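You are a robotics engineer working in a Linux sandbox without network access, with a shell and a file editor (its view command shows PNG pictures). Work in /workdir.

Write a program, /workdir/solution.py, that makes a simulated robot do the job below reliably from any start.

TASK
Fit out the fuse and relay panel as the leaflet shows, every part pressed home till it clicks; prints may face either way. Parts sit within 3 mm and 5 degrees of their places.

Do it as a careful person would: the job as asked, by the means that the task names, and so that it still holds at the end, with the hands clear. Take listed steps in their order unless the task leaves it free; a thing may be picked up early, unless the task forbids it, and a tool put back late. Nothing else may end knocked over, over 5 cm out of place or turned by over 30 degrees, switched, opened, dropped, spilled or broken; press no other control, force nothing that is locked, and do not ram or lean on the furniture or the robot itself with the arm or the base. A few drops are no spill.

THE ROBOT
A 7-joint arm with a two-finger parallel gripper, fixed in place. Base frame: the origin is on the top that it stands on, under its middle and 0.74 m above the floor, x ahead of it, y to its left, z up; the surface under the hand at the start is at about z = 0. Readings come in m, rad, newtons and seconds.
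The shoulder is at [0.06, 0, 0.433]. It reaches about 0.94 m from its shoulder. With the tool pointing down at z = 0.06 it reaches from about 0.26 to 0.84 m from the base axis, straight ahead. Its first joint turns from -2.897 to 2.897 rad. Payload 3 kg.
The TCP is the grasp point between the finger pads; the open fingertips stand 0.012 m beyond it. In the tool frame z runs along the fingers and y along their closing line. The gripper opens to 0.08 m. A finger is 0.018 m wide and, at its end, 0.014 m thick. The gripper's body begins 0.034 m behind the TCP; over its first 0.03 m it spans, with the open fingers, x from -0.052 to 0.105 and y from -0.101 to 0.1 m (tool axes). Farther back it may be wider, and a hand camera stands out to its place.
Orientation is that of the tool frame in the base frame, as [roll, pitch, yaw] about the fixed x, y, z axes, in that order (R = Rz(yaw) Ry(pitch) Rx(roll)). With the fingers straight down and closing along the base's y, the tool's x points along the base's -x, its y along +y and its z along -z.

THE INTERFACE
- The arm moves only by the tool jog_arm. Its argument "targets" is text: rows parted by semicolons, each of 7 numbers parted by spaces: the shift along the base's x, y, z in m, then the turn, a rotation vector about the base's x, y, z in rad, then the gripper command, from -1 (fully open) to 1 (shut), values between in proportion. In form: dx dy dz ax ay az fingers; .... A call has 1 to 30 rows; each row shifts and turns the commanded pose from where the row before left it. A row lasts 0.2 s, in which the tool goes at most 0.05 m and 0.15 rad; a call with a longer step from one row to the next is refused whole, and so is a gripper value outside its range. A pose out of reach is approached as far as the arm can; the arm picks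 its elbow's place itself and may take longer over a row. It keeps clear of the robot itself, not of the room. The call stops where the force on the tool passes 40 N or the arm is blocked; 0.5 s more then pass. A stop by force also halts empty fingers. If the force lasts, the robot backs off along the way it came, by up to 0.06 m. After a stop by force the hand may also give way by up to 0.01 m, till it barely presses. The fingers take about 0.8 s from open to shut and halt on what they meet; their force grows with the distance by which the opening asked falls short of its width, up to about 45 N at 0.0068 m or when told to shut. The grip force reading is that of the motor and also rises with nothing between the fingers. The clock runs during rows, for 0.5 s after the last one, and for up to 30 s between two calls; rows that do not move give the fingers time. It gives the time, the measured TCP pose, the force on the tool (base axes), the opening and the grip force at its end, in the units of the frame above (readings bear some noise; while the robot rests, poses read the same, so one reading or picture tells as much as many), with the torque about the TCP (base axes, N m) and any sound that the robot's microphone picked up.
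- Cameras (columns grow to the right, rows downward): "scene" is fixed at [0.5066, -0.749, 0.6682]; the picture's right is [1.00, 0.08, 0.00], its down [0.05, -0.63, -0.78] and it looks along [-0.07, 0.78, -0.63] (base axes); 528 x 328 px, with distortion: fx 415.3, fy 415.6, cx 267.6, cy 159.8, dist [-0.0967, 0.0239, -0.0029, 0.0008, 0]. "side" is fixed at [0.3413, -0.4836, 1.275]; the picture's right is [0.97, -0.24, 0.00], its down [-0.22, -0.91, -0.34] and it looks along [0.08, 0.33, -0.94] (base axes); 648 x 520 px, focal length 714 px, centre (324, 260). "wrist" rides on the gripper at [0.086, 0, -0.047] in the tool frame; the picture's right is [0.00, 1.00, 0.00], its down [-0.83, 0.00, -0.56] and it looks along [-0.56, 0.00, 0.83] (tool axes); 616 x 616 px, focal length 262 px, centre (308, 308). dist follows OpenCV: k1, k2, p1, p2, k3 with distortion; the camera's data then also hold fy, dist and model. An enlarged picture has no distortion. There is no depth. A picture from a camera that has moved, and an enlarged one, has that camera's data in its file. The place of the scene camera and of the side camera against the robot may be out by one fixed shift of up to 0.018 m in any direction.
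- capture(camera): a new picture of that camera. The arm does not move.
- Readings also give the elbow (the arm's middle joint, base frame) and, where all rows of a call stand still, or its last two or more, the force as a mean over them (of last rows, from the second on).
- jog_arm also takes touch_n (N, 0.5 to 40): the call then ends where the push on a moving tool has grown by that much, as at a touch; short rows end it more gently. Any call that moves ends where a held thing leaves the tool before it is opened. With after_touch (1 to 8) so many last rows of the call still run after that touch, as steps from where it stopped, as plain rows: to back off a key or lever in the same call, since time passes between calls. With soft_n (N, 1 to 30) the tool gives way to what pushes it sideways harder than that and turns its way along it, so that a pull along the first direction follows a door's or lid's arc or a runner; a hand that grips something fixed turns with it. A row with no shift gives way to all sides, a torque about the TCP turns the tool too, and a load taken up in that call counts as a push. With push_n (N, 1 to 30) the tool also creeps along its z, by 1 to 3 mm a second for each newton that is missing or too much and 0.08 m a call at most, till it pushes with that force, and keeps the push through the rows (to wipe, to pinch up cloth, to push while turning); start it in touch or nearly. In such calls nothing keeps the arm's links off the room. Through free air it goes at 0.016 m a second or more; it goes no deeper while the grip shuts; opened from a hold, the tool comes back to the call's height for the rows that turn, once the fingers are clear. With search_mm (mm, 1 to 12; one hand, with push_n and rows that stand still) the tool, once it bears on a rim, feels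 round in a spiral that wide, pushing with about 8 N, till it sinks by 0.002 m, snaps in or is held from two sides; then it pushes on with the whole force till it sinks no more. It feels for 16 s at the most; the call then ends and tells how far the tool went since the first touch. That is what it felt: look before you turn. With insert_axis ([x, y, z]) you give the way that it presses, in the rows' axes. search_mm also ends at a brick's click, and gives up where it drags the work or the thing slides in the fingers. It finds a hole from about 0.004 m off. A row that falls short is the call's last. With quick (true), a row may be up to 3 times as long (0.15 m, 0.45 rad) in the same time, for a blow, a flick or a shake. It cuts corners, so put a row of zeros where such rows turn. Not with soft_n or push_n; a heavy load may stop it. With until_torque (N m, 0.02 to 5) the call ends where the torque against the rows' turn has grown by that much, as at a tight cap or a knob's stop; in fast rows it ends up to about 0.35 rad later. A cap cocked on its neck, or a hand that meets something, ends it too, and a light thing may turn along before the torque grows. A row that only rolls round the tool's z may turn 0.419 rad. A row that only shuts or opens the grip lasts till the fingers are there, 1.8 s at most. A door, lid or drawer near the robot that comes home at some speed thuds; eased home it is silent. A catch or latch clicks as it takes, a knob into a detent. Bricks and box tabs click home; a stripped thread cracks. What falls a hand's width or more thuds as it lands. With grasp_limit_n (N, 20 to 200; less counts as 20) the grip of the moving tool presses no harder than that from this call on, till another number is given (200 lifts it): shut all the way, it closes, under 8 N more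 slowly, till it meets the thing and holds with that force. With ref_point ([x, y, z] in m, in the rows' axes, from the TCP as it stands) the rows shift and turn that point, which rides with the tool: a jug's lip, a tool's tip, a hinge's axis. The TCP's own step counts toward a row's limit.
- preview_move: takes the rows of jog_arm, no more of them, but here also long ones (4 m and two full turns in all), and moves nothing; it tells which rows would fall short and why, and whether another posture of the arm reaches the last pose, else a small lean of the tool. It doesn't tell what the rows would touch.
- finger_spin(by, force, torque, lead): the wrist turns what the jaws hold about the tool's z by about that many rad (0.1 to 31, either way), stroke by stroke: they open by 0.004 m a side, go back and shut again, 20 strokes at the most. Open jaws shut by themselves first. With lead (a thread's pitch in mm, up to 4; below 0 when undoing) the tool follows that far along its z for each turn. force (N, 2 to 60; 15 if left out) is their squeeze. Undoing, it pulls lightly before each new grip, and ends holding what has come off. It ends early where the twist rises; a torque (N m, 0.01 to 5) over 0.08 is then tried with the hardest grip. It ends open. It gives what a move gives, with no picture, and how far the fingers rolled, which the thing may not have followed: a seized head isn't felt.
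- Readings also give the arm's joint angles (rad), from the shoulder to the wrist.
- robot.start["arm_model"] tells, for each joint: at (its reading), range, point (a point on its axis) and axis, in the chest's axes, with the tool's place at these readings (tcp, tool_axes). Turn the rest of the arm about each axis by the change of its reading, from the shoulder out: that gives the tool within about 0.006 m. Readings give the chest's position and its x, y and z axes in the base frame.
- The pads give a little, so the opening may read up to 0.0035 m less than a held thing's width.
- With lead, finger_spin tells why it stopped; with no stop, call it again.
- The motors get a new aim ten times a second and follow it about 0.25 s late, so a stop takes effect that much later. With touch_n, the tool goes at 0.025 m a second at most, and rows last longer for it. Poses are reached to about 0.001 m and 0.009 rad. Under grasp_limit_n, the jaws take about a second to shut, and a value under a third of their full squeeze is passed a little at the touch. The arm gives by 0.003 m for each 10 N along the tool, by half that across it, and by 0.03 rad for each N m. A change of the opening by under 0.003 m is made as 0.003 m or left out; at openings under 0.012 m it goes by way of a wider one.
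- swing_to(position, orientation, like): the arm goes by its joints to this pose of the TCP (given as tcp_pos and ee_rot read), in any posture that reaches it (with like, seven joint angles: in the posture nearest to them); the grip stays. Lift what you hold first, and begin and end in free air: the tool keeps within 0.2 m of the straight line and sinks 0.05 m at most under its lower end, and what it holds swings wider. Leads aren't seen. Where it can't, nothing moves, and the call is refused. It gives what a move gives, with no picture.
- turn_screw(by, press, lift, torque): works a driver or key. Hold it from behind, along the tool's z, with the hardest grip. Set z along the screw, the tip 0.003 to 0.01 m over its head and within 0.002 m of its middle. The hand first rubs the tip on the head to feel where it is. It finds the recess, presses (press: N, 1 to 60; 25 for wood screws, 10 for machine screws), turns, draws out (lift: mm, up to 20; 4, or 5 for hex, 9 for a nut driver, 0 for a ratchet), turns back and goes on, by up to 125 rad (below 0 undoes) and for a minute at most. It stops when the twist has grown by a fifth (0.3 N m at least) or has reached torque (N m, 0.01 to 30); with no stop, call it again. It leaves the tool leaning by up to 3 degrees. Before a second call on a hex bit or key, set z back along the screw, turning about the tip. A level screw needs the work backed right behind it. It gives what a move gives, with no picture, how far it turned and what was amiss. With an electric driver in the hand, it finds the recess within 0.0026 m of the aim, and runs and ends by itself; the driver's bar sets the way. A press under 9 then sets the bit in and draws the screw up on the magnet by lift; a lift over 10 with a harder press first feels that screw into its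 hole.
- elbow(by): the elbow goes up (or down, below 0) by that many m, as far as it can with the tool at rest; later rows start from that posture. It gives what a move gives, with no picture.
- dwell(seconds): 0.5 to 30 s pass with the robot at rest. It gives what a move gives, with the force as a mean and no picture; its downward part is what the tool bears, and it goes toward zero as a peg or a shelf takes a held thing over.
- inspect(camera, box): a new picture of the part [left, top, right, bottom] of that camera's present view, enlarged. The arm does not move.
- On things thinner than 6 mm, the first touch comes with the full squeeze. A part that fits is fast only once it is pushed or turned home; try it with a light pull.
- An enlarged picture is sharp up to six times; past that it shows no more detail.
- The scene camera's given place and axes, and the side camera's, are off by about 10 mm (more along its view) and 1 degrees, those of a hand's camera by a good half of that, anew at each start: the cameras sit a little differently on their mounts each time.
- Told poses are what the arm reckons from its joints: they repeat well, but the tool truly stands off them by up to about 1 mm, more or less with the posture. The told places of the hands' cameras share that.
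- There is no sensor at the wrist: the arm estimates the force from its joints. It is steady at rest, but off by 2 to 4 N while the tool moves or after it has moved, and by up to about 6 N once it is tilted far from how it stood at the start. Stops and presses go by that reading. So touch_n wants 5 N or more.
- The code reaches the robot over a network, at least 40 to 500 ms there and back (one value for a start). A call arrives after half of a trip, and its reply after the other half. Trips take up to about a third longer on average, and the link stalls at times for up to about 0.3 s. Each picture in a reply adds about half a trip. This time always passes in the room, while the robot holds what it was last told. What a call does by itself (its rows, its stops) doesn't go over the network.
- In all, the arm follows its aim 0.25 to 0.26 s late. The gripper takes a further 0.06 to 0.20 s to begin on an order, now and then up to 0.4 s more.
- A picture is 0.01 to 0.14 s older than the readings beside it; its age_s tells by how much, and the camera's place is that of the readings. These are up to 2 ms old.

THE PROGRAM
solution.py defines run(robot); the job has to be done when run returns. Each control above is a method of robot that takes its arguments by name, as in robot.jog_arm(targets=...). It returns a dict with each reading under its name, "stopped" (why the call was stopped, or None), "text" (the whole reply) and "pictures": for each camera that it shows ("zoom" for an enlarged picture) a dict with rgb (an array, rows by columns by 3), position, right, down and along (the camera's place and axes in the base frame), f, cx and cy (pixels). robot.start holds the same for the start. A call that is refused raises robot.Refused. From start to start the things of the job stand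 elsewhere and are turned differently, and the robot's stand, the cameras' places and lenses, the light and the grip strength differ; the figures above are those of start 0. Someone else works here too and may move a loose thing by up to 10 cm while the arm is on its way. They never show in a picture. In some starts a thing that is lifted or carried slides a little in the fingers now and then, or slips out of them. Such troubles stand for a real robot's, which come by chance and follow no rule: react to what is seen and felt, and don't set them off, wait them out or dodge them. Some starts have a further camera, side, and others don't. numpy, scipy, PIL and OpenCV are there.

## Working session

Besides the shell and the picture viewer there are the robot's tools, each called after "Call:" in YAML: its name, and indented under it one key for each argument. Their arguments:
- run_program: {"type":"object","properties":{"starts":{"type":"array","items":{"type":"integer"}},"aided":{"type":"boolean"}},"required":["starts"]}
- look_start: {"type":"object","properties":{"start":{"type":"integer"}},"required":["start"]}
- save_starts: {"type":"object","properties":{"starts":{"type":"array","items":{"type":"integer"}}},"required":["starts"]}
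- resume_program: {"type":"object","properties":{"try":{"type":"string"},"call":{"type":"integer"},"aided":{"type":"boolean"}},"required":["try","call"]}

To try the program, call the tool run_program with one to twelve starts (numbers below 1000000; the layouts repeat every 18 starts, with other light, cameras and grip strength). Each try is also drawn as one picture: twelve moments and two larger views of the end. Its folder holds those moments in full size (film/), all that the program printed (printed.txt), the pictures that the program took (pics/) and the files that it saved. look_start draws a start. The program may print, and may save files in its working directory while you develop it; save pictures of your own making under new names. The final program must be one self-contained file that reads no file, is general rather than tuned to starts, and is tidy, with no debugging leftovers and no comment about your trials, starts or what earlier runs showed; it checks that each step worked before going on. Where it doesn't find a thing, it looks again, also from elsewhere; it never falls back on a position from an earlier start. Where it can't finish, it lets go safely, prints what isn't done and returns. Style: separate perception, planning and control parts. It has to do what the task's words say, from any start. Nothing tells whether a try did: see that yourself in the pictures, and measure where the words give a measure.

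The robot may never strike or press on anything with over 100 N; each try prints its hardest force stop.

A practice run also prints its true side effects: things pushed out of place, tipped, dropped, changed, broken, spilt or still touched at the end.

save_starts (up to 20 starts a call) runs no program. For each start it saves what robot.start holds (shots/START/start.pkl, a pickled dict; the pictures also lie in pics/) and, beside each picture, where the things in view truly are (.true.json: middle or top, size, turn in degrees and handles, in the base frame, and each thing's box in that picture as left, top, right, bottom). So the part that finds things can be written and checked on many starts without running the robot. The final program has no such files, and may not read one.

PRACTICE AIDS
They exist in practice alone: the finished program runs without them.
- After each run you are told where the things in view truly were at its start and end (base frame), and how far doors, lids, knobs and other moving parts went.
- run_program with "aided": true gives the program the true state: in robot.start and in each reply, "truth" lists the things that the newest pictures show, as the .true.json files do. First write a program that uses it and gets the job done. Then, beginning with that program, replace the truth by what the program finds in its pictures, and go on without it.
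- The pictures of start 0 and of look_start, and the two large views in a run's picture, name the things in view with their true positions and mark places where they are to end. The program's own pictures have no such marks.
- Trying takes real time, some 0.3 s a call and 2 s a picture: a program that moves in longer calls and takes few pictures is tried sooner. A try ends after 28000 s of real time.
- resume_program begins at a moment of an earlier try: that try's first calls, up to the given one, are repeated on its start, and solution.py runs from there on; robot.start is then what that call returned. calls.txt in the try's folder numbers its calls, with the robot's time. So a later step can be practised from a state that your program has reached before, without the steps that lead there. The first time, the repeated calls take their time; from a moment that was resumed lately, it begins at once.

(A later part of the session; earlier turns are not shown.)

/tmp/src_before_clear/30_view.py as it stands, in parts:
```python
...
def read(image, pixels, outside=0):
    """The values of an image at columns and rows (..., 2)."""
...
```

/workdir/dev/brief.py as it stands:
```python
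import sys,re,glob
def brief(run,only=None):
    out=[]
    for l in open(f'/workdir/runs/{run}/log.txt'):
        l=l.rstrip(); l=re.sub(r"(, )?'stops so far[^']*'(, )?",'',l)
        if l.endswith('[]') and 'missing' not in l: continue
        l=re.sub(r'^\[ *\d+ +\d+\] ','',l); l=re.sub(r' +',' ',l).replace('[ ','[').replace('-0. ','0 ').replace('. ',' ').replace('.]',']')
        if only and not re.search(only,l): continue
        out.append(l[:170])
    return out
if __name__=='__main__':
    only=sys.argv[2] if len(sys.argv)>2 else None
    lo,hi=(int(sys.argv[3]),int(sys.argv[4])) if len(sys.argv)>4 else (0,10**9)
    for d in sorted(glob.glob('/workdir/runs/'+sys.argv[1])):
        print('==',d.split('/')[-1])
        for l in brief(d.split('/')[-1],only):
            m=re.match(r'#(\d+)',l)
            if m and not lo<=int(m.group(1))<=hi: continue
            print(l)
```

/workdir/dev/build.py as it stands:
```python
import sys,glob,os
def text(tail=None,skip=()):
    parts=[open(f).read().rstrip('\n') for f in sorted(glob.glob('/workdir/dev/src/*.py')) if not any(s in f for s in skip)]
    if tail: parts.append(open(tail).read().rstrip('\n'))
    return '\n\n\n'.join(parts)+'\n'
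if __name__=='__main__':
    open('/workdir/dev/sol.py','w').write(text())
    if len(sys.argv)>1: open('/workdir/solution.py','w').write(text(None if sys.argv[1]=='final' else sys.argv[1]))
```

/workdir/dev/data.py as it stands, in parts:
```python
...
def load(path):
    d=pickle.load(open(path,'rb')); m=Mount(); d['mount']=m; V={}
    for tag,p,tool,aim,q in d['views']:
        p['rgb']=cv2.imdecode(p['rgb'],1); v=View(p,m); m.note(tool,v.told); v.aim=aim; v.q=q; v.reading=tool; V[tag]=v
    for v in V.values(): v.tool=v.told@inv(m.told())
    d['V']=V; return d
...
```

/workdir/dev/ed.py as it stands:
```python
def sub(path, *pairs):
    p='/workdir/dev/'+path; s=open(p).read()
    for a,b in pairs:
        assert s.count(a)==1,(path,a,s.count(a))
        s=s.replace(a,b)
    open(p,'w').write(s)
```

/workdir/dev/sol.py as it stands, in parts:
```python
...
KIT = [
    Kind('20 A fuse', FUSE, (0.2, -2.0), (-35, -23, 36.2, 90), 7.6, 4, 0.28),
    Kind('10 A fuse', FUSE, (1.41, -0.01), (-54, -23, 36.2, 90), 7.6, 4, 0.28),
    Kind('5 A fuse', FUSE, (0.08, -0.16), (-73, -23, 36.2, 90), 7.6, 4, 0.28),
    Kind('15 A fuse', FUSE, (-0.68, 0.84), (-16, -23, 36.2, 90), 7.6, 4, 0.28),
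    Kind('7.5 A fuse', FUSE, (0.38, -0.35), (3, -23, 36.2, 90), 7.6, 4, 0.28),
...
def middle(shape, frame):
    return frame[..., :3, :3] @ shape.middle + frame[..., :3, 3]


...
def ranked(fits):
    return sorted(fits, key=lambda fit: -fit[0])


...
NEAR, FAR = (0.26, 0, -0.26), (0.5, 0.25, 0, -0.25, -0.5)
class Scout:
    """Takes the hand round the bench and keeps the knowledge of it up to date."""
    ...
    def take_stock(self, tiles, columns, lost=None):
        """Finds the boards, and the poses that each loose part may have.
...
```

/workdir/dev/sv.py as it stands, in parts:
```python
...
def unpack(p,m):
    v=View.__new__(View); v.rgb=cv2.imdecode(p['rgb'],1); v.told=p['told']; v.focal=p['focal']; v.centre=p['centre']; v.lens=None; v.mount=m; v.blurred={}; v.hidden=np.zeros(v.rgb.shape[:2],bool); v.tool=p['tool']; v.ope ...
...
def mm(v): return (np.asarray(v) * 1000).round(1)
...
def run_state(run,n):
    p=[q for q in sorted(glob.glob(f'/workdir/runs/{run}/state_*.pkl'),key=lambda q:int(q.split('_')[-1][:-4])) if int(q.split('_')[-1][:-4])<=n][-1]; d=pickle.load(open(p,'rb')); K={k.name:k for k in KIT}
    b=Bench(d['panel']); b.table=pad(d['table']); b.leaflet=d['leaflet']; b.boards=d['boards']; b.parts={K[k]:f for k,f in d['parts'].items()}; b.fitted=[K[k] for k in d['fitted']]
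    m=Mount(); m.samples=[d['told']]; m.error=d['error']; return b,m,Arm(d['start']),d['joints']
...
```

```bash
cd /workdir; python3 dev/brief.py '038*1009' 'TROUBLE|CRASH|DOUBT|stock|thud|force on|left the tool|DONE' | cut -c1-150; for s in 1000 1001 1002 1003 1004 1005 1006 1007 1008 1009; do echo -n "$s: "; grep DONE runs/038_start$s/log.txt | sed 's/.*DONE //' | tr '\n' ','; echo; done
```

```text
== 038_start1009
#61 stock 2 missing [] off []
#76 jog_arm ['stopped in row 3: the force on the tool passed its limit at 40 N (the readings are from after the stop); the c']
#137 swing_to ['heard: thud', 'stopped: the held thing left the tool; the commanded pose is now the measured one']
#137 travel TROUBLE a swing was stopped
#185 stock 2 missing [] off []
#198 sight TROUBLE the 20 A fuse is not where it was
#243 stock 2 missing [] off []
#275 DONE 20 A fuse
#307 DONE 10 A fuse
#322 jog_arm ['stopped in row 1: the force on the tool passed its limit at 40 N (the readings are from after the stop); the c']
#324 take TROUBLE the fingers did not close on the 5 A fuse
#343 jog_arm ['stopped in row 1: the force on the tool passed its limit at 40 N (the readings are from after the stop); the c']
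#376 DONE 5 A fuse
#408 DONE 15 A fuse
#460 DONE 7.5 A fuse
#490 DONE 30 A fuse
#517 DONE fuse cover
#551 jog_arm ['stopped in row 7: the held thing left the tool; the commanded pose is now the measured one']
#552 take TROUBLE the starter relay slipped
#599 stock 2 missing [] off []
#661 press TROUBLE the starter relay did not go home
#712 DONE starter relay
#765 DONE lamp relay
#815 DONE flasher unit
#872 DONE ignition unit
#923 DONE diode block
#973 DONE test port bung
1000: 20 A fuse,10 A fuse,5 A fuse,15 A fuse,7.5 A fuse,30 A fuse,fuse cover,starter relay,lamp relay,flasher unit,ignition unit,diode block,test port bung,
1001: 20 A fuse,10 A fuse,5 A fuse,15 A fuse,7.5 A fuse,30 A fuse,fuse cover,starter relay,lamp relay,flasher unit,ignition unit,diode block,test port bung,
1002: 20 A fuse,10 A fuse,5 A fuse,15 A fuse,7.5 A fuse,30 A fuse,fuse cover,starter relay,lamp relay,flasher unit,ignition unit,diode block,test port bung,
1003: 20 A fuse,10 A fuse,5 A fuse,15 A fuse,7.5 A fuse,30 A fuse,fuse cover,starter relay,lamp relay,flasher unit,ignition unit,diode block,test port bung,
1004: 20 A fuse,10 A fuse,5 A fuse,15 A fuse,7.5 A fuse,30 A fuse,fuse cover,starter relay,lamp relay,flasher unit,ignition unit,diode block,test port bung,
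1005: 20 A fuse,10 A fuse,5 A fuse,15 A fuse,7.5 A fuse,30 A fuse,fuse cover,starter relay,lamp relay,flasher unit,ignition unit,diode block,test port bung,
1006: 20 A fuse,10 A fuse,5 A fuse,15 A fuse,7.5 A fuse,30 A fuse,fuse cover,starter relay,lamp relay,flasher unit,ignition unit,diode block,test port bung,
1007: 20 A fuse,10 A fuse,5 A fuse,15 A fuse,7.5 A fuse,30 A fuse,fuse cover,starter relay,lamp relay,flasher unit,ignition unit,diode block,test port bung,
1008: 20 A fuse,10 A fuse,5 A fuse,15 A fuse,7.5 A fuse,30 A fuse,fuse cover,starter relay,lamp relay,flasher unit,ignition unit,diode block,test port bung,
1009: 20 A fuse,10 A fuse,5 A fuse,15 A fuse,7.5 A fuse,30 A fuse,fuse cover,starter relay,lamp relay,flasher unit,ignition unit,diode block,test port bung,
```

Call:
run_program:
  starts: [1010,1011,1012,1013,1014,1015,1016,1017,1018,1019,1020,1021]
  aided: false

```text
start 1010: the simulator could not run this start; take another

start 1011: the simulator could not run this start; take another

start 1012: the simulator could not run this start; take another

start 1013: the simulator could not run this start; take another

start 1014: the simulator could not run this start; take another

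start 1015: the simulator could not run this start; take another

start 1016: the simulator could not run this start; take another

start 1017: the simulator could not run this start; take another

start 1018: the simulator could not run this start; take another

start 1019: the simulator could not run this start; take another

start 1020: the program ran to its end; ended at 1252 s after 741 calls; force stops 2, the hardest at 40 N; side effects: none; picture: runs/039_start1020/film.png
truly, at the start (base frame, m): five amp fuse middle [0.198, -0.29, 0.002], turned 30.0 degrees; ten amp fuse middle [0.47, -0.134, 0.002], turned 54.0 degrees; twenty amp fuse middle [0.416, -0.357, 0.002], turned 177.0 degrees; fifteen amp fuse middle [0.2, -0.202, 0.002], turned -78.0 degrees; seven and a half amp fuse middle [0.41, -0.097, 0.002], turned -78.0 degrees; thirty amp fuse middle [0.439, -0.268, 0.002], turned -117.0 degrees; starter relay middle [0.363, -0.685, 0.018], turned 81.0 degrees; lamp relay middle [0.27, -0.541, 0.01], turned 66.0 degrees; flasher unit middle [0.17, -0.386, 0.013], turned -59.0 degrees; ignition unit middle [0.225, -0.417, 0.011], turned 77.0 degrees; diode block middle [0.44, -0.654, 0.007], turned 27.0 degrees; test port bung middle [0.165, -0.706, 0.009], turned 41.0 degrees; fuse cover middle [0.31, -0.04, 0.015], turned -134.0 degrees; relay parts board middle [0.309, -0.657, 0.01], turned -105.0 degrees; leaflet middle [0.601, -0.412, 0.133], turned -95.0 degrees; fuse parts board middle [0.3, -0.16, 0.009], turned -90.0 degrees
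truly, at the end (base frame, m): five amp fuse middle [0.307, -0.327, 0.04], turned 90.0 degrees; ten amp fuse middle [0.307, -0.346, 0.04], turned 90.0 degrees; twenty amp fuse middle [0.308, -0.365, 0.039], turned -90.0 degrees; fifteen amp fuse middle [0.307, -0.384, 0.04], turned -90.0 degrees; seven and a half amp fuse middle [0.307, -0.403, 0.04], turned -90.0 degrees; thirty amp fuse middle [0.308, -0.422, 0.039], turned -90.0 degrees; starter relay middle [0.358, -0.328, 0.044], turned -90.0 degrees; lamp relay middle [0.358, -0.366, 0.044], turned -90.0 degrees; flasher unit middle [0.358, -0.406, 0.047], turned -90.0 degrees; ignition unit middle [0.358, -0.459, 0.051], turned 90.0 degrees; diode block middle [0.31, -0.452, 0.043], turned 90.0 degrees; test port bung middle [0.31, -0.479, 0.037], turned -154.0 degrees; fuse cover middle [0.307, -0.374, 0.044], turned 90.0 degrees; relay parts board middle [0.309, -0.657, 0.01], turned -105.0 degrees; leaflet middle [0.601, -0.412, 0.133], turned -95.0 degrees; fuse parts board middle [0.3, -0.16, 0.009], turned -90.0 degrees
Every part is pressed home.

start 1021: the program did not end by itself; ended at 58 s after 60 calls; force stops 0; side effects: none; picture: runs/039_start1021/film.png
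truly, at the start (base frame, m): five amp fuse middle [0.278, 0.217, 0.002], turned 81.0 degrees; ten amp fuse middle [0.313, 0.164, 0.002], turned -161.0 degrees; twenty amp fuse middle [0.393, 0.149, 0.002], turned -112.0 degrees; fifteen amp fuse middle [0.334, 0.215, 0.002], turned -32.0 degrees; seven and a half amp fuse middle [0.111, 0.523, 0.002], turned 96.0 degrees; thirty amp fuse middle [0.425, 0.225, 0.002], turned -40.0 degrees; starter relay middle [0.758, 0.376, 0.014], turned -159.0 degrees; lamp relay middle [0.731, 0.181, 0.01], turned -139.0 degrees; flasher unit middle [0.639, 0.159, 0.013], turned 14.0 degrees; ignition unit middle [0.576, 0.445, 0.015], turned 51.0 degrees; diode block middle [0.527, 0.323, 0.007], turned 42.0 degrees; test port bung middle [0.456, 0.156, 0.009], turned 9.0 degrees; fuse cover middle [0.34, 0.456, 0.01], turned 29.0 degrees; leaflet middle [0.399, 0.614, 0.133], turned 1.0 degrees; fuse parts board middle [0.16, 0.3, 0.009], turned 0.0 degrees; relay parts board middle [0.661, 0.364, 0.01], turned 12.0 degrees
truly, at the end (base frame, m): five amp fuse middle [0.278, 0.217, 0.002], turned 81.0 degrees; ten amp fuse middle [0.313, 0.164, 0.002], turned -161.0 degrees; twenty amp fuse middle [0.393, 0.149, 0.002], turned -112.0 degrees; fifteen amp fuse middle [0.334, 0.215, 0.002], turned -32.0 degrees; seven and a half amp fuse middle [0.111, 0.523, 0.002], turned 96.0 degrees; thirty amp fuse middle [0.425, 0.225, 0.002], turned -40.0 degrees; starter relay middle [0.758, 0.376, 0.014], turned -159.0 degrees; lamp relay middle [0.731, 0.181, 0.01], turned -139.0 degrees; flasher unit middle [0.639, 0.159, 0.013], turned 14.0 degrees; ignition unit middle [0.576, 0.445, 0.015], turned 51.0 degrees; diode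 block middle [0.527, 0.323, 0.007], turned 42.0 degrees; test port bung middle [0.456, 0.156, 0.009], turned 9.0 degrees; fuse cover middle [0.34, 0.456, 0.01], turned 29.0 degrees; relay parts board middle [0.661, 0.364, 0.01], turned 12.0 degrees; leaflet middle [0.399, 0.614, 0.133], turned 1.0 degrees; fuse parts board middle [0.16, 0.3, 0.009], turned 0.0 degrees
```

```bash
cd /workdir; df -h /workdir /tmp | cat; free -m; nproc; du -sh runs; for d in runs/039*; do echo "$d: $(ls $d | wc -l) files; $(tail -n 1 $d/log.txt 2>/dev/null | cut -c1-120)"; done; ls runs/039_start1021; cat runs/039_start1021/printed.txt; tail -n 3 runs/039_start1021/calls.txt | cut -c1-200; ps aux --sort=-rss | head -8 | cut -c1-160
```

```text
Filesystem      Size  Used Avail Use% Mounted on
/dev/vda        252G   19G   63G  23% /
/dev/vda        252G   19G   63G  23% /
               total        used        free      shared  buff/cache   available
Mem:            3984         399        3479          13         359        3585
Swap:              0           0           0
2
17G	runs
runs/039_start1010: 5 files; 
runs/039_start1011: 5 files; 
runs/039_start1012: 5 files; 
runs/039_start1013: 5 files; 
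runs/039_start1014: 5 files; 
runs/039_start1015: 5 files; 
runs/039_start1016: 5 files; 
runs/039_start1017: 5 files; 
runs/039_start1018: 5 files; 
runs/039_start1019: 5 files; 
runs/039_start1020: 86 files; [1917  159] end 741 462344
runs/039_start1021: 8 files; 
calls.txt
calls2.txt
film
film.png
log.txt
pics
printed.txt
solution.py
58 55.7 s swing_to
59 57.8 s swing_to
60 58.0 s inspect
USER       PID %CPU %MEM    VSZ   RSS TTY      STAT START   TIME COMMAND
root         1  0.6  0.3  68088 15492 ?        S<Ll Dec26   6:35 /process_api --firecracker-init --addr 0.0.0.0:2024 --max-ws-buffer-size 32768 --block-local-co
agent     5381  0.0  0.1   7112  4208 ?        R    00:16   0:00 ps aux --sort=-rss
agent     5383  0.0  0.0   7696  3452 ?        S    00:16   0:00 cut -c1-160
agent     5382  0.0  0.0   7696  3252 ?        S    00:16   0:00 head -8
agent      445  0.0  0.0   5980  3208 ?        Ss   Dec26   0:01 bash /dev/fd/3
agent     5296  0.0  0.0   5980  3208 ?        S    00:16   0:00 bash /dev/fd/3
```

```bash
cd /workdir; for s in runs/038*; do tail -n 1 $s/log.txt; done; cat /sys/fs/cgroup/memory.max /sys/fs/cgroup/memory.peak /sys/fs/cgroup/memory.events 2>/dev/null; ls -la runs/039_start1010 runs/039_start1015 2>&1 | head -30
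```

```text
[1654  109] end 758 469592
[1901  164] end 892 474232
[1807  101] end 761 466688
[2029  169] end 905 454012
[1729  129] end 789 482084
[2258  201] end 992 467332
[1749  130] end 776 463908
[1963  150] end 839 434860
[1634   91] end 718 468904
[2089  202] end 974 470924
runs/039_start1010:
total 152
drwxr-xr-x   4 agent agent   4096 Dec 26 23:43 .
drwxr-xr-x 158 agent agent   4096 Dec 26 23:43 ..
drwxr-xr-x   2 agent agent   4096 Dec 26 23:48 .link
-rw-r--r--   1 agent agent   4695 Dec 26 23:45 calls2.txt
-rw-r--r--   1 agent agent      0 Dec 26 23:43 log.txt
drwxr-xr-x   2 agent agent   4096 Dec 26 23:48 pics
-rw-r--r--   1 agent agent      0 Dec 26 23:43 printed.txt
-rw-r--r--   1 agent agent 130817 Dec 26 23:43 solution.py

runs/039_start1015:
total 152
drwxr-xr-x   4 agent agent   4096 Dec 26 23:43 .
drwxr-xr-x 158 agent agent   4096 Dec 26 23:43 ..
drwxr-xr-x   2 agent agent   4096 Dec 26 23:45 .link
-rw-r--r--   1 agent agent   4624 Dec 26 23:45 calls2.txt
-rw-r--r--   1 agent agent      0 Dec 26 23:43 log.txt
drwxr-xr-x   2 agent agent   4096 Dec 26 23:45 pics
-rw-r--r--   1 agent agent      0 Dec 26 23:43 printed.txt
-rw-r--r--   1 agent agent 130817 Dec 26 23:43 solution.py
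```

```bash
cd /workdir; for d in runs/039*; do echo "$d: calls $(tail -n 1 $d/calls2.txt | cut -d' ' -f1-3)  pics $(ls $d/pics | wc -l) last pic $(ls -lt --time-style=full-iso $d/pics | sed -n 2p | awk '{print $7}') calls2 mtime $(stat -c %y $d/calls2.txt | cut -c12-19) first $(stat -c %y $d/solution.py | cut -c12-19)"; done; for d in runs/038*; do echo "$d first $(stat -c %y $d/solution.py | cut -c12-19) last $(stat -c %y $d/calls2.txt | cut -c12-19)"; done; dmesg 2>/dev/null | tail -5
```

```text
runs/039_start1010: calls 59 60.0 swing_to  pics 80 last pic 00:00:00.000000000 calls2 mtime 23:45:53 first 23:43:52
runs/039_start1011: calls 56 62.1 swing_to  pics 80 last pic 00:00:00.000000000 calls2 mtime 23:46:04 first 23:43:57
runs/039_start1012: calls 60 52.9 swing_to  pics 80 last pic 00:00:00.000000000 calls2 mtime 23:45:09 first 23:43:21
runs/039_start1013: calls 56 67.5 swing_to  pics 80 last pic 00:00:00.000000000 calls2 mtime 23:46:03 first 23:43:55
runs/039_start1014: calls 59 80.7 swing_to  pics 80 last pic 00:00:00.000000000 calls2 mtime 23:45:37 first 23:43:25
runs/039_start1015: calls 59 57.8 swing_to  pics 80 last pic 00:00:00.000000000 calls2 mtime 23:45:21 first 23:43:25
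runs/039_start1016: calls 63 60.5 swing_to  pics 80 last pic 00:00:00.000000000 calls2 mtime 23:45:59 first 23:43:53
runs/039_start1017: calls 58 53.5 swing_to  pics 80 last pic 00:00:00.000000000 calls2 mtime 23:44:36 first 23:42:51
runs/039_start1018: calls 66 71.0 swing_to  pics 80 last pic 00:00:00.000000000 calls2 mtime 23:44:58 first 23:42:54
runs/039_start1019: calls 60 61.0 swing_to  pics 80 last pic 00:00:00.000000000 calls2 mtime 23:45:15 first 23:43:18
runs/039_start1020: calls 741 1251.7 jog_arm  pics 332 last pic 00:00:00.000000000 calls2 mtime 00:14:54 first 23:42:55
runs/039_start1021: calls 59 57.8 swing_to  pics 80 last pic 00:00:00.000000000 calls2 mtime 23:44:40 first 23:42:55
runs/038_start1000 first 23:01:27 last 23:29:02
runs/038_start1001 first 23:01:09 last 23:32:50
runs/038_start1002 first 23:01:09 last 23:31:17
runs/038_start1003 first 23:01:46 last 23:35:37
runs/038_start1004 first 23:01:23 last 23:30:13
runs/038_start1005 first 23:01:24 last 23:39:03
runs/038_start1006 first 23:01:27 last 23:30:37
runs/038_start1007 first 23:01:44 last 23:34:28
runs/038_start1008 first 23:01:07 last 23:28:22
runs/038_start1009 first 23:01:09 last 23:35:59
```

```bash
cd /workdir/dev; cat src/30_view.py src/34_fit.py; cat sv.py
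```

```text
# ======================================================================================
# Perception: pictures
# ======================================================================================

TO_TONE = np.array([[1 / 3, 1, 0], [1 / 3, -1, -1], [1 / 3, 0, 1]], np.float32)


class Mount:
    """Where the wrist camera sits on the tool: as told, and by how much that is out."""

    def __init__(self):
        self.samples = []
        self.error = np.eye(4)

    def note(self, tool, camera):
        self.samples.append(inv(tool) @ camera)

    def told(self):
        samples = np.array(self.samples)
        return pose(samples[:, :3, 3].mean(0), Rotation.from_matrix(samples[:, :3, :3]).mean().as_matrix())

    def true(self):
        return self.told() @ self.error


class View:
    """A picture with its camera."""

    def __init__(self, picture, mount=None):
        self.rgb = np.asarray(picture['rgb'])
        axes = np.transpose([picture['right'], picture['down'], picture['along']])
        self.told = pose(picture['position'], Rotation.from_matrix(axes).as_matrix())
        self.focal = np.array([picture['f'], picture.get('fy', picture['f'])])
        self.centre = np.array([picture['cx'], picture['cy']]) - 0.5
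        self.lens = picture.get('dist')
        self.mount = mount
        self.blurred = {}
        self.hidden = np.zeros(self.rgb.shape[:2], bool)

    @property
    def frame(self):
        return self.told if self.mount is None else self.told @ self.mount.error

    @property
    def eye(self):
        return self.frame[:3, 3]

    def project(self, points):
        """Columns and rows of points (..., 3); far outside the picture for those behind it."""
        frame = self.frame
        local = (points - frame[:3, 3]) @ frame[:3, :3]
        flat = local[..., :2] / np.maximum(local[..., 2:], 1e-3)
        if self.lens is not None:
            k1, k2, p1, p2, k3 = self.lens
            x, y = np.moveaxis(np.clip(flat, -1, 1), -1, 0)
            r = x * x + y * y
            gain = 1 + r * (k1 + r * (k2 + r * k3))
            flat = np.stack([x * gain + 2 * p1 * x * y + p2 * (r + 2 * x * x),
                             y * gain + 2 * p2 * x * y + p1 * (r + 2 * y * y)], axis=-1)
        return np.where(local[..., 2:] > 1e-3, flat * self.focal + self.centre, -1e4)

    def rays(self, pixels):
        flat = (np.asarray(pixels, float) - self.centre) / self.focal
        return np.concatenate([flat, np.ones_like(flat[..., :1])], axis=-1) @ self.frame[:3, :3].T

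    def pixel_size(self, place):
        return (place - self.eye) @ self.frame[:3, 2] / self.focal[0]

    def tones(self, pixels, softness):
        """Log brightness and hue at pixels, after a blur of about so many of them; nan where unseen."""
        octave = int(np.clip(np.round(2 * np.log2(max(softness, 0.7))), -1, 6))
        if octave not in self.blurred:
            self.blurred[octave] = np.dstack([cv2.GaussianBlur(self.rgb, (0, 0), 2 ** (octave / 2)),
                                              np.where(self.hidden, 0, 255).astype(np.uint8)])
        values = read(self.blurred[octave], pixels)
        tones = np.log(values[..., :3] + np.float32(3)) @ TO_TONE
        tones[values[..., 3] < 255] = np.nan
        return tones

    def hide(self, boxes):
        """From now on leave out what these boxes cover, and no more."""
        rows, columns = np.indices(np.array(self.hidden.shape) // 6) * 6 + 3
        rays = self.rays(np.column_stack([columns.ravel(), rows.ravel()]))
        covered = ndimage.binary_dilation(boxes.block(self.eye + 0 * rays, rays).reshape(rows.shape))
        self.hidden = cv2.resize(covered.astype(np.uint8), self.hidden.shape[::-1]) > 0
        self.blurred = {}

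    def window(self, grid):
        """The rows and columns of a grid that the picture takes in, or None."""
        pixels = self.project(grid.points[::4, ::4])
        inside = np.all((pixels > 0) & (pixels < self.hidden.shape[::-1]), axis=2)
        if not inside.any():
            return None
        spans = (np.flatnonzero(inside.any(axis=axis)) * 4 for axis in (1, 0))
        return tuple(slice(max(span[0] - 4, 0), span[-1] + 5) for span in spans)

    def shows(self, points, blockers):
        """Which of the points (n, 3) lie in the picture with none of the blockers before them."""
        pixels = self.project(points)
        inside = np.all((pixels > 2) & (pixels < np.array(self.rgb.shape[1::-1]) - 3), axis=1)
        inside[inside] = ~self.hidden[tuple(pixels[inside, ::-1].astype(int).T)]
        return inside & ~blockers.block(points, self.eye - points)

    def sample(self, image, points, outside=np.nan):
        """The values of an image of this view at the places where the points show."""
        return read(np.asarray(image, np.float32), self.project(points), outside)


def read(image, pixels, outside=0):
    """The values of an image at columns and rows (..., 2)."""
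    flat = pixels.reshape(-1, 2).astype(np.float32)
    sheet = np.pad(flat, ((0, -len(flat) % 512), (0, 0))).reshape(-1, 512, 2)
    values = cv2.remap(image, sheet, None, cv2.INTER_LINEAR,
                       borderMode=cv2.BORDER_CONSTANT, borderValue=(outside,) * 4)
    return values.reshape((-1,) + image.shape[2:])[:len(flat)].reshape(pixels.shape[:-1] + image.shape[2:])


class Grid:
    """A raster of points in the x-y plane of a frame."""

    def __init__(self, frame, half_x, half_y, step):
        self.frame, self.step = frame, step
        self.middle = np.round(np.array([half_x, half_y]) / step).astype(int)
        rows, columns = np.indices(2 * self.middle[::-1] + 1)
        self.points = self.place(np.stack([columns, rows], axis=-1))

    def place(self, cells):
        local = (np.asarray(cells) - self.middle) * self.step
        return local @ self.frame[:3, :2].T + self.frame[:3, 3]

    def cell(self, points):
        return (points - self.frame[:3, 3]) @ self.frame[:3, :2] / self.step + self.middle


def blur(image, sigma):
    return cv2.GaussianBlur(np.asarray(image, np.float32), (0, 0), sigma)


def best_match(grid, evidence, pattern, reach, yaws):
    """The level pose at which a pattern fits layers of evidence on a grid best, and the score.

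    pattern(x, y) gives a weight for each layer at places in the thing's own frame.
    """
    local = Grid(np.eye(4), reach, reach, grid.step).points
    best = (-np.inf, None)
    for yaw in yaws:
        x, y, _ = np.moveaxis(local @ turn(Z * yaw)[:3, :3], -1, 0)
        score = sum(cv2.filter2D(np.asarray(layer, np.float32), -1, np.asarray(weights, np.float32),
                                 borderType=cv2.BORDER_CONSTANT)
                    for layer, weights in zip(evidence, pattern(x, y)))
        _, top, _, cell = cv2.minMaxLoc(score)
        if top > best[0]:
            best = (top, pose(grid.place(cell), grid.frame[:3, :3]) @ turn(Z * yaw))
    return best[1], best[0]


def region(mask):
    """Weights that take the mean over a mask."""
    return mask / max(mask.sum(), 1)
# ======================================================================================
# Perception: fitting a part to pictures
# ======================================================================================

TONE_WEIGHTS = np.array([1.0, 1.0, 0.7], np.float32)


class Likeness:
    """Tells how well tones go with a hue, which glare may wash out toward grey."""

    darkest = 1.0

    def __init__(self, hue, table):
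        self.hue, self.table = np.array(hue, float), table
        self.vivid = norm(self.hue - GREY) > 0.4

    def __call__(self, tones):
        u, v = tones[..., 1] - self.table[1], tones[..., 2] - self.table[2]
        du, dv = self.hue - GREY
        along = ((u - GREY[0]) * du + (v - GREY[1]) * dv) / (du * du + dv * dv + 1e-6)
        along = np.clip(along, np.clip(0.4 / (np.hypot(du, dv) + 1e-6), 0.35, 0.8), 1.4)
        miss = (u - GREY[0] - along * du) ** 2 + (v - GREY[1] - along * dv) ** 2
        near = np.exp(-miss / (2 * (0.045 + 0.13 * along * np.hypot(du, dv)) ** 2))
        return near * (1 - 0.85 * np.exp(-(u * u + v * v) / (2 * 0.055 ** 2)))

    def rules_out(self, shape, frame, views):
        """Whether the place of a pale part is as dark as the panel, whose sockets resemble such parts."""
        points = apply(frame, shape.middle + CORNERS * shape.size / 4)
        levels = np.array([view.tones(view.project(points), 2)[:, 0] for view in views if not self.vivid])
        return np.sum(levels < self.table[0] - self.darkest) > np.sum(levels > self.table[0] - self.darkest)


class Haze(Likeness):
    """The likeness to the clear cover, which is greener than any mix of the table's hue with grey, and never dark."""

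    darkest = 0.6

    def __call__(self, tones):
        level, u, v = np.moveaxis(tones - self.table, -1, 0)
        return (np.clip((-0.92 * u - 0.4 * v) / 0.02 - 0.6, 0, 1) * np.clip((level + self.darkest) / 0.25 + 0.4, 0, 1)
                * np.clip(3 - np.hypot(u - self.hue[0], v - self.hue[1]) / 0.05, 0, 1))


def likeness_to(kind, table):
    return (Haze if kind.shape is COVER else Likeness)(kind.hue, table)


class Strangeness:
    """Tells how far tones are from having the table's hue."""

    vivid = False

    def __init__(self, table):
        self.table = table

    def __call__(self, tones):
        return np.clip(norm(tones[..., 1:] - self.table[1:], axis=-1) / 0.04 - 0.9, 0, 1)


def level_tones(views, grid):
    """For each view that takes in some of a grid: that window of the grid and the tones there."""
    for view in views:
        window = view.window(grid)
        if window is not None:
            points = grid.points[window]
            yield window, view.tones(view.project(points), 0.6 * grid.step / view.pixel_size(points.mean(axis=(0, 1))))


def level_evidence(views, grid, likeness):
    """What the views agree on at a grid's level: the lie of edges (as a doubled angle) and the hue."""
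    total = np.zeros(grid.points.shape[:2] + (4,), np.float32)
    for window, tones in level_tones(views, grid):
        dx, dy = (cv2.Sobel(tones, -1, *order, scale=1 / 8) * TONE_WEIGHTS for order in ((1, 0), (0, 1)))
        xx, yy, xy = (np.einsum('ijk,ijk->ij', *pair) for pair in ((dx, dx), (dy, dy), (dx, dy)))
        strength = xx + yy + 0.025 ** 2
        layers = np.dstack([(xx - yy) / strength, 2 * xy / strength, likeness(tones), np.ones_like(xx)])
        total[window] += np.where(np.isfinite(strength + tones[..., 0])[..., None], layers, 0)
    return total[..., :3] / np.maximum(total[..., 3:], 1)


def face_template(sides, yaw, step, reach):
    """Weights for the layers of level_evidence that answer to a rectangle."""
    cells = np.arange(-reach, reach + 1, dtype=np.float32) * step
    x = cells * np.cos(yaw) + cells[:, None] * np.sin(yaw)
    y = cells[:, None] * np.cos(yaw) - cells * np.sin(yaw)
    x, y = np.abs(x) - sides[0] / 2, np.abs(y) - sides[1] / 2
    beyond = np.maximum(x, y)
    rim = region(np.maximum(1 - np.abs(beyond) / (1.3 * step), 0)) * np.sign(x - y)
    hue = region(beyond < 0) - 0.7 * region((beyond > 2 * step) & (beyond < 5 * step))
    return np.dstack([rim * np.cos(2 * yaw), rim * np.sin(2 * yaw), 0.7 * hue]).astype(np.float32)


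def rests(shape):
    """The ways in which a shape may lie, as turns, with a quarter turn and its head up or down."""
    if shape is COVER:
        return [np.eye(4), turn(X * np.pi / 2)]
    lying = [turn(X * np.pi / 2), turn(Y * np.pi / 2)]
    return lying[:1 if shape in (BUNG, FUSE) else 2] + [turn(X * np.pi)]


def commonness(shape, frame):
    """The cover seldom lies on its narrow side."""
    return 0.7 if shape is COVER and abs(frame[2, 2]) < 0.7 else 1


def face_matches(sides, likeness, views, zone, halves, level, step, count):
    """The best level poses of a rectangle within a zone, with their scores; no two of them alike."""
    cells = int(norm(sides[:2]) / 2 / step) + 6
    yaws = np.linspace(0, np.pi, int(np.clip(max(sides[:2]) / step, 16, 60)), endpoint=False)
    grid = Grid(pose(Z * (level - zone[2, 3])) @ zone, *(np.array(halves) + cells * step), step)
    evidence = level_evidence(views, grid, likeness)
    scores = np.array([cv2.matchTemplate(evidence, face_template(sides, yaw, step, cells), cv2.TM_CCORR)
                       for yaw in yaws])
    found, apart = [], int(0.6 * max(sides[:2]) / step)
    for _ in range(count):
        n, row, column = np.unravel_index(scores.argmax(), scores.shape)
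        frame = pose(grid.place((column + cells, row + cells)), zone[:3, :3]) @ turn(Z * yaws[n])
        found.append((scores[n, row, column], frame))
        scores[np.abs(wrapped(2 * (yaws - yaws[n]))) < 1.8,
               max(row - apart, 0):row + apart, max(column - apart, 0):column + apart] = -1
    return found


def rough_poses(shape, likeness, views, zone, halves, floors, step, count):
    """Poses within a zone at which a top face of the shape shows, best first, with their scores."""
    found = []
    for rest, floor in itertools.product(rests(shape), floors):
        sides = np.abs(rest[:3, :3]) @ shape.size
        top = sides[2] * (0.5 if shape is BUNG and rest[2, 2] > -0.5 else 1)
        for score, frame in face_matches(sides, likeness, views, zone, halves, floor + top, step, count):
            frame = frame @ pose(Z * (sides[2] / 2 - top)) @ rest @ pose(-shape.middle)
            found.append((score * commonness(shape, frame), frame))
    distinct = []
    for score, frame in ranked(found):
        if not any(alike(shape, frame, other) for _, other in distinct):
            distinct.append((score, frame))
    return distinct


def alike(shape, one, other):
    """Whether the shape's body takes up about the same room at two poses."""
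    return (norm(middle(shape, one) - middle(shape, other)) < 0.5 * shape.size.max()
            and np.abs(np.sum(one[:3, :3] * other[:3, :3], axis=0)).min() > 0.85)


class Profiles:
    """How strongly the pictures show an edge, at offsets across each edge of a shape at a pose."""

    def __init__(self, shape, likeness, frame, views, blockers, reach):
        self.reach, self.step, self.pinned = reach, reach / 12, shape.on_pin.any()
        wide = np.arange(-15, 16) * self.step
        views = [view for view in views if view.shows(apply(frame, shape.points[::8]), Boxes()).any()]
        rows, strengths, marks = [np.zeros((0, 6 + 2 * len(views)))], [np.zeros((0, 25))], [np.zeros((0, 2), bool)]
        for n, view in enumerate(views):
            edges = shape.edges(apply(inv(frame), view.eye[None])[0])
            shown = view.shows(apply(frame, edges[0]), blockers)
            if not shown.any():
                continue
            places, alongs, across, rim, pin = (item[shown] for item in edges)
            pixels, right, ahead = view.project(apply(frame, places + np.array([0 * across, across, alongs]) * MM))
            pixels = (pixels[:, None, None] + (right - pixels)[:, None, None] * wide[:, None] / MM
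                      + (ahead - pixels)[:, None, None] * np.array([-0.6, 0, 0.6])[:, None, None])
            tones = view.tones(pixels, 0.6 * self.step / view.pixel_size(frame[:3, 3])).mean(axis=1)
            hue = likeness(tones)
            change = norm((tones[:, 4:-2] - tones[:, 2:-4]) * TONE_WEIGHTS, axis=2)
            inside, outside = hue[:, :-6], hue[:, 6:]
            fitting = np.where(pin[:, None], 1 - 0.8 * likeness.vivid * np.maximum(inside, outside),
                               np.where(rim[:, None], 0.15 + 0.85 * inside * (1 - 0.8 * likeness.vivid * outside),
                                        0.1 + 0.5 * np.minimum(inside, outside)))
            strengths.append(np.nan_to_num(change / (change + 0.1) * fitting))
            seen_as = np.zeros((len(places), len(views), 2))
            seen_as[:, n] = across @ frame[:3, :3].T @ view.frame[:3, :2]
            rows.append(np.column_stack([across, np.cross(places - shape.middle, across),
                                         seen_as.reshape(len(places), -1)]))
            marks.append(np.column_stack([rim, pin]))
        self.rows, self.strengths = np.concatenate(rows), np.concatenate(strengths)
        self.rim, self.pin = np.concatenate(marks).T

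    def search(self, spreads):
        """The small move of the shape that puts most of its edges on strong ones, by sampling."""
        chance = np.random.default_rng(0)
        mean, root = np.zeros(6), np.diag(spreads)
        starts = np.arange(len(self.rows)) * 25
        for _ in range(6):
            moves = mean + chance.normal(size=(150, 6)) @ root.T
            cells = np.clip(moves @ self.rows[:, :6].T / self.step + 12.5, 0, 24).astype(int)
            scores = self.strengths.ravel()[cells + starts].mean(axis=1)
            scores = scores - 0.001 * np.sum((moves / spreads) ** 2, axis=1)
            best = moves[np.argsort(scores)[-20:]]
            mean, root = best.mean(axis=0), np.linalg.cholesky(np.cov(best.T) + 0.15 * root @ root.T)
        return mean

    def peaks(self, expected, spread):
        """The offset and the strength of the best edge near the expected offset of each point."""
        level, offsets = self.strengths, np.arange(-11, 12) * self.step
        crest = (level[:, 1:-1] >= level[:, :-2]) & (level[:, 1:-1] > level[:, 2:])
        nearness = np.exp(-((offsets - expected[:, None]) / spread) ** 2 / 2)
        index, each = np.argmax(level[:, 1:-1] * crest * nearness, axis=1), np.arange(len(level))
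        before, top, after = (level[each, index + k] for k in range(3))
        between = np.clip(0.5 * (after - before) / np.maximum(2 * top - before - after, 1e-6), -0.5, 0.5)
        return offsets[index] + between * self.step, top * crest[each, index]

    def polish(self, give):
        """The small move that puts the edges on their nearest peaks, and how well each then lies.

        Each camera may be a little off its place.
        """
        move = np.zeros(self.rows.shape[1])
        prior = np.diag(np.array([*give, *[0.3 * MM] * (len(move) - 6)]) ** -2.0)
        for spread in np.array([0.4, 0.3, 0.25, 0.2]) * self.reach:
            offsets, strengths = self.peaks(self.rows @ move, spread)
            support = strengths / (1 + ((offsets - self.rows @ move) / spread) ** 2) ** 2
            weights = support / (0.4 * self.reach) ** 2
            move = np.linalg.solve(self.rows.T @ (self.rows * weights[:, None]) + prior,
                                   self.rows.T @ (weights * offsets))
        return move[:6], support

    def score(self, support):
        """Sums up how well the edges lie.

        The outline counts only as far as it shows on all sides; pins that are out of sight count as middling.
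        """
        def mean(among, unseen=0.0):
            return (np.sum(support * among) + 5 * unseen) / (among.sum() + 5)

        outline = self.rim & ~self.pin
        facing = np.concatenate([self.rows[:, :3], -self.rows[:, :3]], axis=1).argmax(axis=1)
        sides = [outline & (facing == n) for n in range(6)]
        weakest = sorted(mean(side) for side in sides if side.sum() > 0.04 * outline.sum())[:2]
        return ((mean(outline) + sum(weakest) / 2) / 2 + 0.7 * mean(~self.rim & ~self.pin)
                + 0.5 * mean(self.pin, 0.5 * self.pinned * mean(outline)))


def fit_pose(shape, likeness, frame, views, blockers, reaches, give=(5 * MM,) * 3 + (0.3,) * 3):
    """The pose near a given one at which the shape's edges lie on those of the pictures, after its score.

    give tells how far the pose may be out along and about each of the shape's axes.
    """
    levers = np.array([1, 1, 1, *(norm(shape.size * (1 - np.eye(3)), axis=1) / 2)])
    for reach in reaches:
        profiles = Profiles(shape, likeness, frame, views, blockers, reach)
        if not len(profiles.rows):
            return 0, frame
        if reach > 1.5 * MM:
            move = profiles.search(np.minimum(0.35 * reach / levers, give))
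            support = profiles.peaks(profiles.rows[:, :6] @ move, 0.15 * reach)
            support = support[1] / (1 + ((support[0] - profiles.rows[:, :6] @ move) / (0.15 * reach)) ** 2) ** 2
        else:
            move, support = profiles.polish(give)
        frame = moved(shape, frame, move)
    return profiles.score(support), frame


def best(fits):
    return max(fits, key=lambda fit: fit[0])


def ranked(fits):
    return sorted(fits, key=lambda fit: -fit[0])


def reversals(shape, frame):
    """The turns, in a shape's own axes, that leave it as it lies or put it end for end."""
    return [0 * Z] if shape is COVER else [0 * Z, np.pi * (X if abs(frame[2, 0]) > 0.7 else Y)]


def locate(shape, likeness, seeds, views, blockers, credence):
    """The best credible fit from rough poses, which may be end for end, on the wrong side or propped up."""
    def fit(frame, spin, reaches):
        score, frame = fit_pose(shape, likeness, moved(shape, frame, [0, 0, 0, *spin]), views, blockers, reaches)
        return 0 if likeness.rules_out(shape, frame, views) else score * credence(shape, frame), frame

    fits = [fit(frame, spin, (5 * MM, 2.5 * MM)) for frame in seeds for spin in reversals(shape, frame)]
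    for _, frame in ranked(fits)[:2]:
        for axis in np.eye(3)[np.argsort(np.abs(frame[2, :3]))[:2]]:
            lean = 0.35 * 0.03 / max(norm(shape.size * (1 - axis)), 0.03)
            fits += [fit(frame, axis * lean * side, (5 * MM, 5 * MM, 2.5 * MM)) for side in (-1, 1)]
    _, frame = best(fits)
    square = shape is not BUNG and abs(shape.size[0] - shape.size[1]) < 4.5 * MM
    return best(fit(frame, spin, (4 * MM, 2 * MM, 1.2 * MM, 1.2 * MM))
                for spin in reversals(shape, frame) + [Z * np.pi / 2] * int(square))
import sys; sys.path.insert(0,'/workdir/dev')
from data import *
FITS=pickle.load(open('/workdir/dev/fits.pkl','rb'))
def unpack(p,m):
    v=View.__new__(View); v.rgb=cv2.imdecode(p['rgb'],1); v.told=p['told']; v.focal=p['focal']; v.centre=p['centre']; v.lens=None; v.mount=m; v.blurred={}; v.hidden=np.zeros(v.rgb.shape[:2],bool); v.tool=p['tool']; v.opening=p['opening']; return v
def survey(i):
    d=pickle.load(open(glob.glob(f'/workdir/runs/01[56]_start{i}/survey.pkl')[0],'rb')); m=Mount(); m.samples=[d['told']]; m.error=d['error']; d['mount']=m
    for k in ('wide','tiles','cal'): d[k]=[unpack(p,m) for p in d[k]]
    return d
def truths():
    if not os.path.exists('/workdir/dev/th.pkl'):
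        out={}
        for i in range(18):
            d=pickle.load(open(path_of(i),'rb')); out[i]=truth_of(i,d)
        pickle.dump(out,open('/workdir/dev/th.pkl','wb'))
    return pickle.load(open('/workdir/dev/th.pkl','rb'))
TH=truths()
def mask(views,boxes,margin=0.003):
    for view in views: view.hide((fingers(view.opening) + PALM[:2]).grown(margin).at(view.tool) + boxes)
def pad(t): return np.array([4.85,*t]) if len(t)==2 else t
def bench_of(i):
    l=pickle.load(open('/workdir/dev/large.pkl','rb'))[i]; b=Bench(l['panel']); b.table=pad(l['table']); b.leaflet=l['leaflet']; b.boards=l['boards']; return b
def shot(p):
    d=pickle.load(open(p,'rb')); d['table']=pad(d['table']); m=Mount(); m.error=d['error']; d['v']=unpack(d['view'],m); d['k']=d['kind'] and [k for k in KIT if k.name==d['kind']][0]; return d
def mm(v): return (np.asarray(v) * 1000).round(1)
def vec(F): return np.concatenate([mm(F[:3, 3]), np.degrees(Rotation.from_matrix(F[:3, :3]).as_rotvec()).round(1)])
import json
def run_views(run,calls,mount):
    ins=[int(l.split()[0]) for l in open(f'/workdir/runs/{run}/calls.txt') if l.split()[-1]=='inspect']
    pics=sorted(glob.glob(f'/workdir/runs/{run}/pics/*_zoom.png'),key=lambda p:int(os.path.basename(p).split('_')[0]))
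    out=[]
    for c in calls:
        p=pics[ins.index(c)]; j=json.load(open(p[:-3]+'json')); j['rgb']=cv2.imread(p)[...,::-1].copy(); v=View(j,mount); v.tool=v.told@inv(mount.told()); v.opening=0.03; out.append(v)
    return out
def run_state(run,n):
    p=[q for q in sorted(glob.glob(f'/workdir/runs/{run}/state_*.pkl'),key=lambda q:int(q.split('_')[-1][:-4])) if int(q.split('_')[-1][:-4])<=n][-1]; d=pickle.load(open(p,'rb')); K={k.name:k for k in KIT}
    b=Bench(d['panel']); b.table=pad(d['table']); b.leaflet=d['leaflet']; b.boards=d['boards']; b.parts={K[k]:f for k,f in d['parts'].items()}; b.fitted=[K[k] for k in d['fitted']]
    m=Mount(); m.samples=[d['told']]; m.error=d['error']; return b,m,Arm(d['start']),d['joints']
def inspects(run,n,count=3):
    return [c for c in (int(l.split()[0]) for l in open(f'/workdir/runs/{run}/calls.txt') if l.split()[-1]=='inspect') if c<=n][-count:]
KK={k.name.split()[0]:k for k in KIT}
```

```bash
cd /workdir/dev; python3 - <<'E'
from ed import sub
sub('src/30_view.py',
('''        """Log brightness and hue at pixels, after a blur of about so many of them; nan where unseen."""
        octave = int(np.clip(np.round(2 * np.log2(max(softness, 0.7))), -1, 6))
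        if octave not in self.blurred:
            self.blurred[octave] = np.dstack([cv2.GaussianBlur(self.rgb, (0, 0), 2 ** (octave / 2)),
                                              np.where(self.hidden, 0, 255).astype(np.uint8)])
        values = read(self.blurred[octave], pixels)
''','''        """Log brightness and hue at pixels, after a blur of about so many of them; nan where unseen."""
        values = read(self.softened(int(np.clip(np.round(2 * np.log2(max(softness, 0.7))), -1, 6))), pixels)
'''),
('''    def tones(self, pixels, softness):
''','''    def softened(self, octave):
        """The picture under a blur, with a fourth layer that is dark where it is hidden; the last two are kept."""
        image = self.blurred.pop(octave, None)
        if image is None:
            image = cv2.cvtColor(cv2.GaussianBlur(self.rgb, (0, 0), 2 ** (octave / 2)), cv2.COLOR_RGB2RGBA)
            image[self.hidden, 3] = 0
        self.blurred = dict([*self.blurred.items(), (octave, image)][-2:])
        return image

    def tones(self, pixels, softness):
'''))
E
python3 build.py; OMP_NUM_THREADS=1 python3 t_mem.py 038_start1002
```

```text
imports (94, 94)
24 (616, 616, 3) tiles (142, 142)
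find_boards  69 75 (209, 208)
candidates 20 A fuse 78 89 (226, 226)
candidates 10 A fuse 78 93 (220, 232)
candidates 5 A fuse 78 93 (220, 234)
candidates 15 A fuse 78 93 (220, 234)
candidates 7.5 A fuse 78 93 (218, 234)
candidates 30 A fuse 78 93 (221, 234)
candidates fuse cover 78 142 (278, 282)
candidates starter relay 78 93 (221, 282)
candidates lamp relay 78 109 (255, 282)
candidates flasher unit 78 101 (255, 282)
candidates ignition unit 78 93 (255, 282)
candidates diode block 78 93 (255, 282)
candidates test port bung 78 93 (255, 282)
candidates starter relay 46 50 (255, 282)
candidates diode block 49 52 (255, 282)
64.26686596870422
[2, 1, 0, 0, 2, 2, 0, 0, 1, 2, 0, 2, 0, 2, 0, 2, 0, 0, 2, 2, 2, 2, 2, 2] [-1, 0, 2, 3]
{'fuse cover': np.float64(0.0), 'ignition unit': np.float64(0.8), 'flasher unit': np.float64(0.13), 'starter relay': np.float64(2.73), 'lamp relay': np.float64(0.58), 'test port bung': np.float64(2.62), 'diode block': np.float64(400.84), '20 A fuse': np.float64(0.42), '10 A fuse': np.float64(0.0), '5 A fuse': np.float64(0.22), '15 A fuse': np.float64(0.21), '7.5 A fuse': np.float64(1.04), '30 A fuse': np.float64(1.18)}
```

```bash
cd /workdir/dev; cat > t_st2.py <<'E'
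from sv import *
import multiprocessing as mp,re
cv2.setNumThreads(1)
def one(run):
    p=sorted(glob.glob(f'/workdir/runs/{run}/shot_*_stock.pkl'))[0]; d=pickle.load(open(p,'rb')); n=int(p.split('_')[-2])
    b,m,arm,q=run_state(run,n)
    tiles=[unpack(v,m) for v in d['views']]; del d
    s=Scout.__new__(Scout); s.bench=b; s.options,s.scores,s.blanks={}, {}, {k:[] for k in KIT}
    old=dict(b.parts); b.parts={}; b.boards={}
    s.take_stock(tiles,NEAR)
    out=run+'\n'
    for k in KIT:
        if k in old and (k not in b.parts or norm(middle(k.shape,b.parts[k])-middle(k.shape,old[k]))>0.01):
            out+=' %s online %s: '%(k.name,mm(middle(k.shape,old[k])))+' '.join('%.2f%s'%(sc,mm(middle(k.shape,F)).round()) for sc,F in ranked(s.options[k])[:5])+'\n'
    return out
if __name__=='__main__':
    for r in map(one,sys.argv[1:]): print(r)
E
OMP_NUM_THREADS=1 python3 t_st2.py 038_start1002; grep -a "diode" ../runs/038_start1002/log.txt | cut -c1-170
```

```text
038_start1002
 diode block online [ 442.  -657.     4.1]: 0.29[ 435. -257.   22.] 0.17[ 438. -260.   15.] 0.10[ 438. -255.   20.] 0.09[ 436. -269.    9.] 0.07[ 433. -257.   19.]

[1595   92] #658 examine diode block True 0.50 [258.8 111.    6.5] [0. 1. 0.] 
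[1596   93] #658 take diode block move cost 3.7 lean 0->0 closing [-0. -0. -1.] [1.5 8.5 8.5]
[1643   95] #682 examine diode block True 0.53 [  98.8 -119.6    6.5] [0. 1. 0.] 
[1643   95] #682 take diode block FIT cost 2.5 lean 44->46 closing [1. 0. 0.] [ 0.   9.2 30.5]
[1700   96] #708 DONE diode block
```

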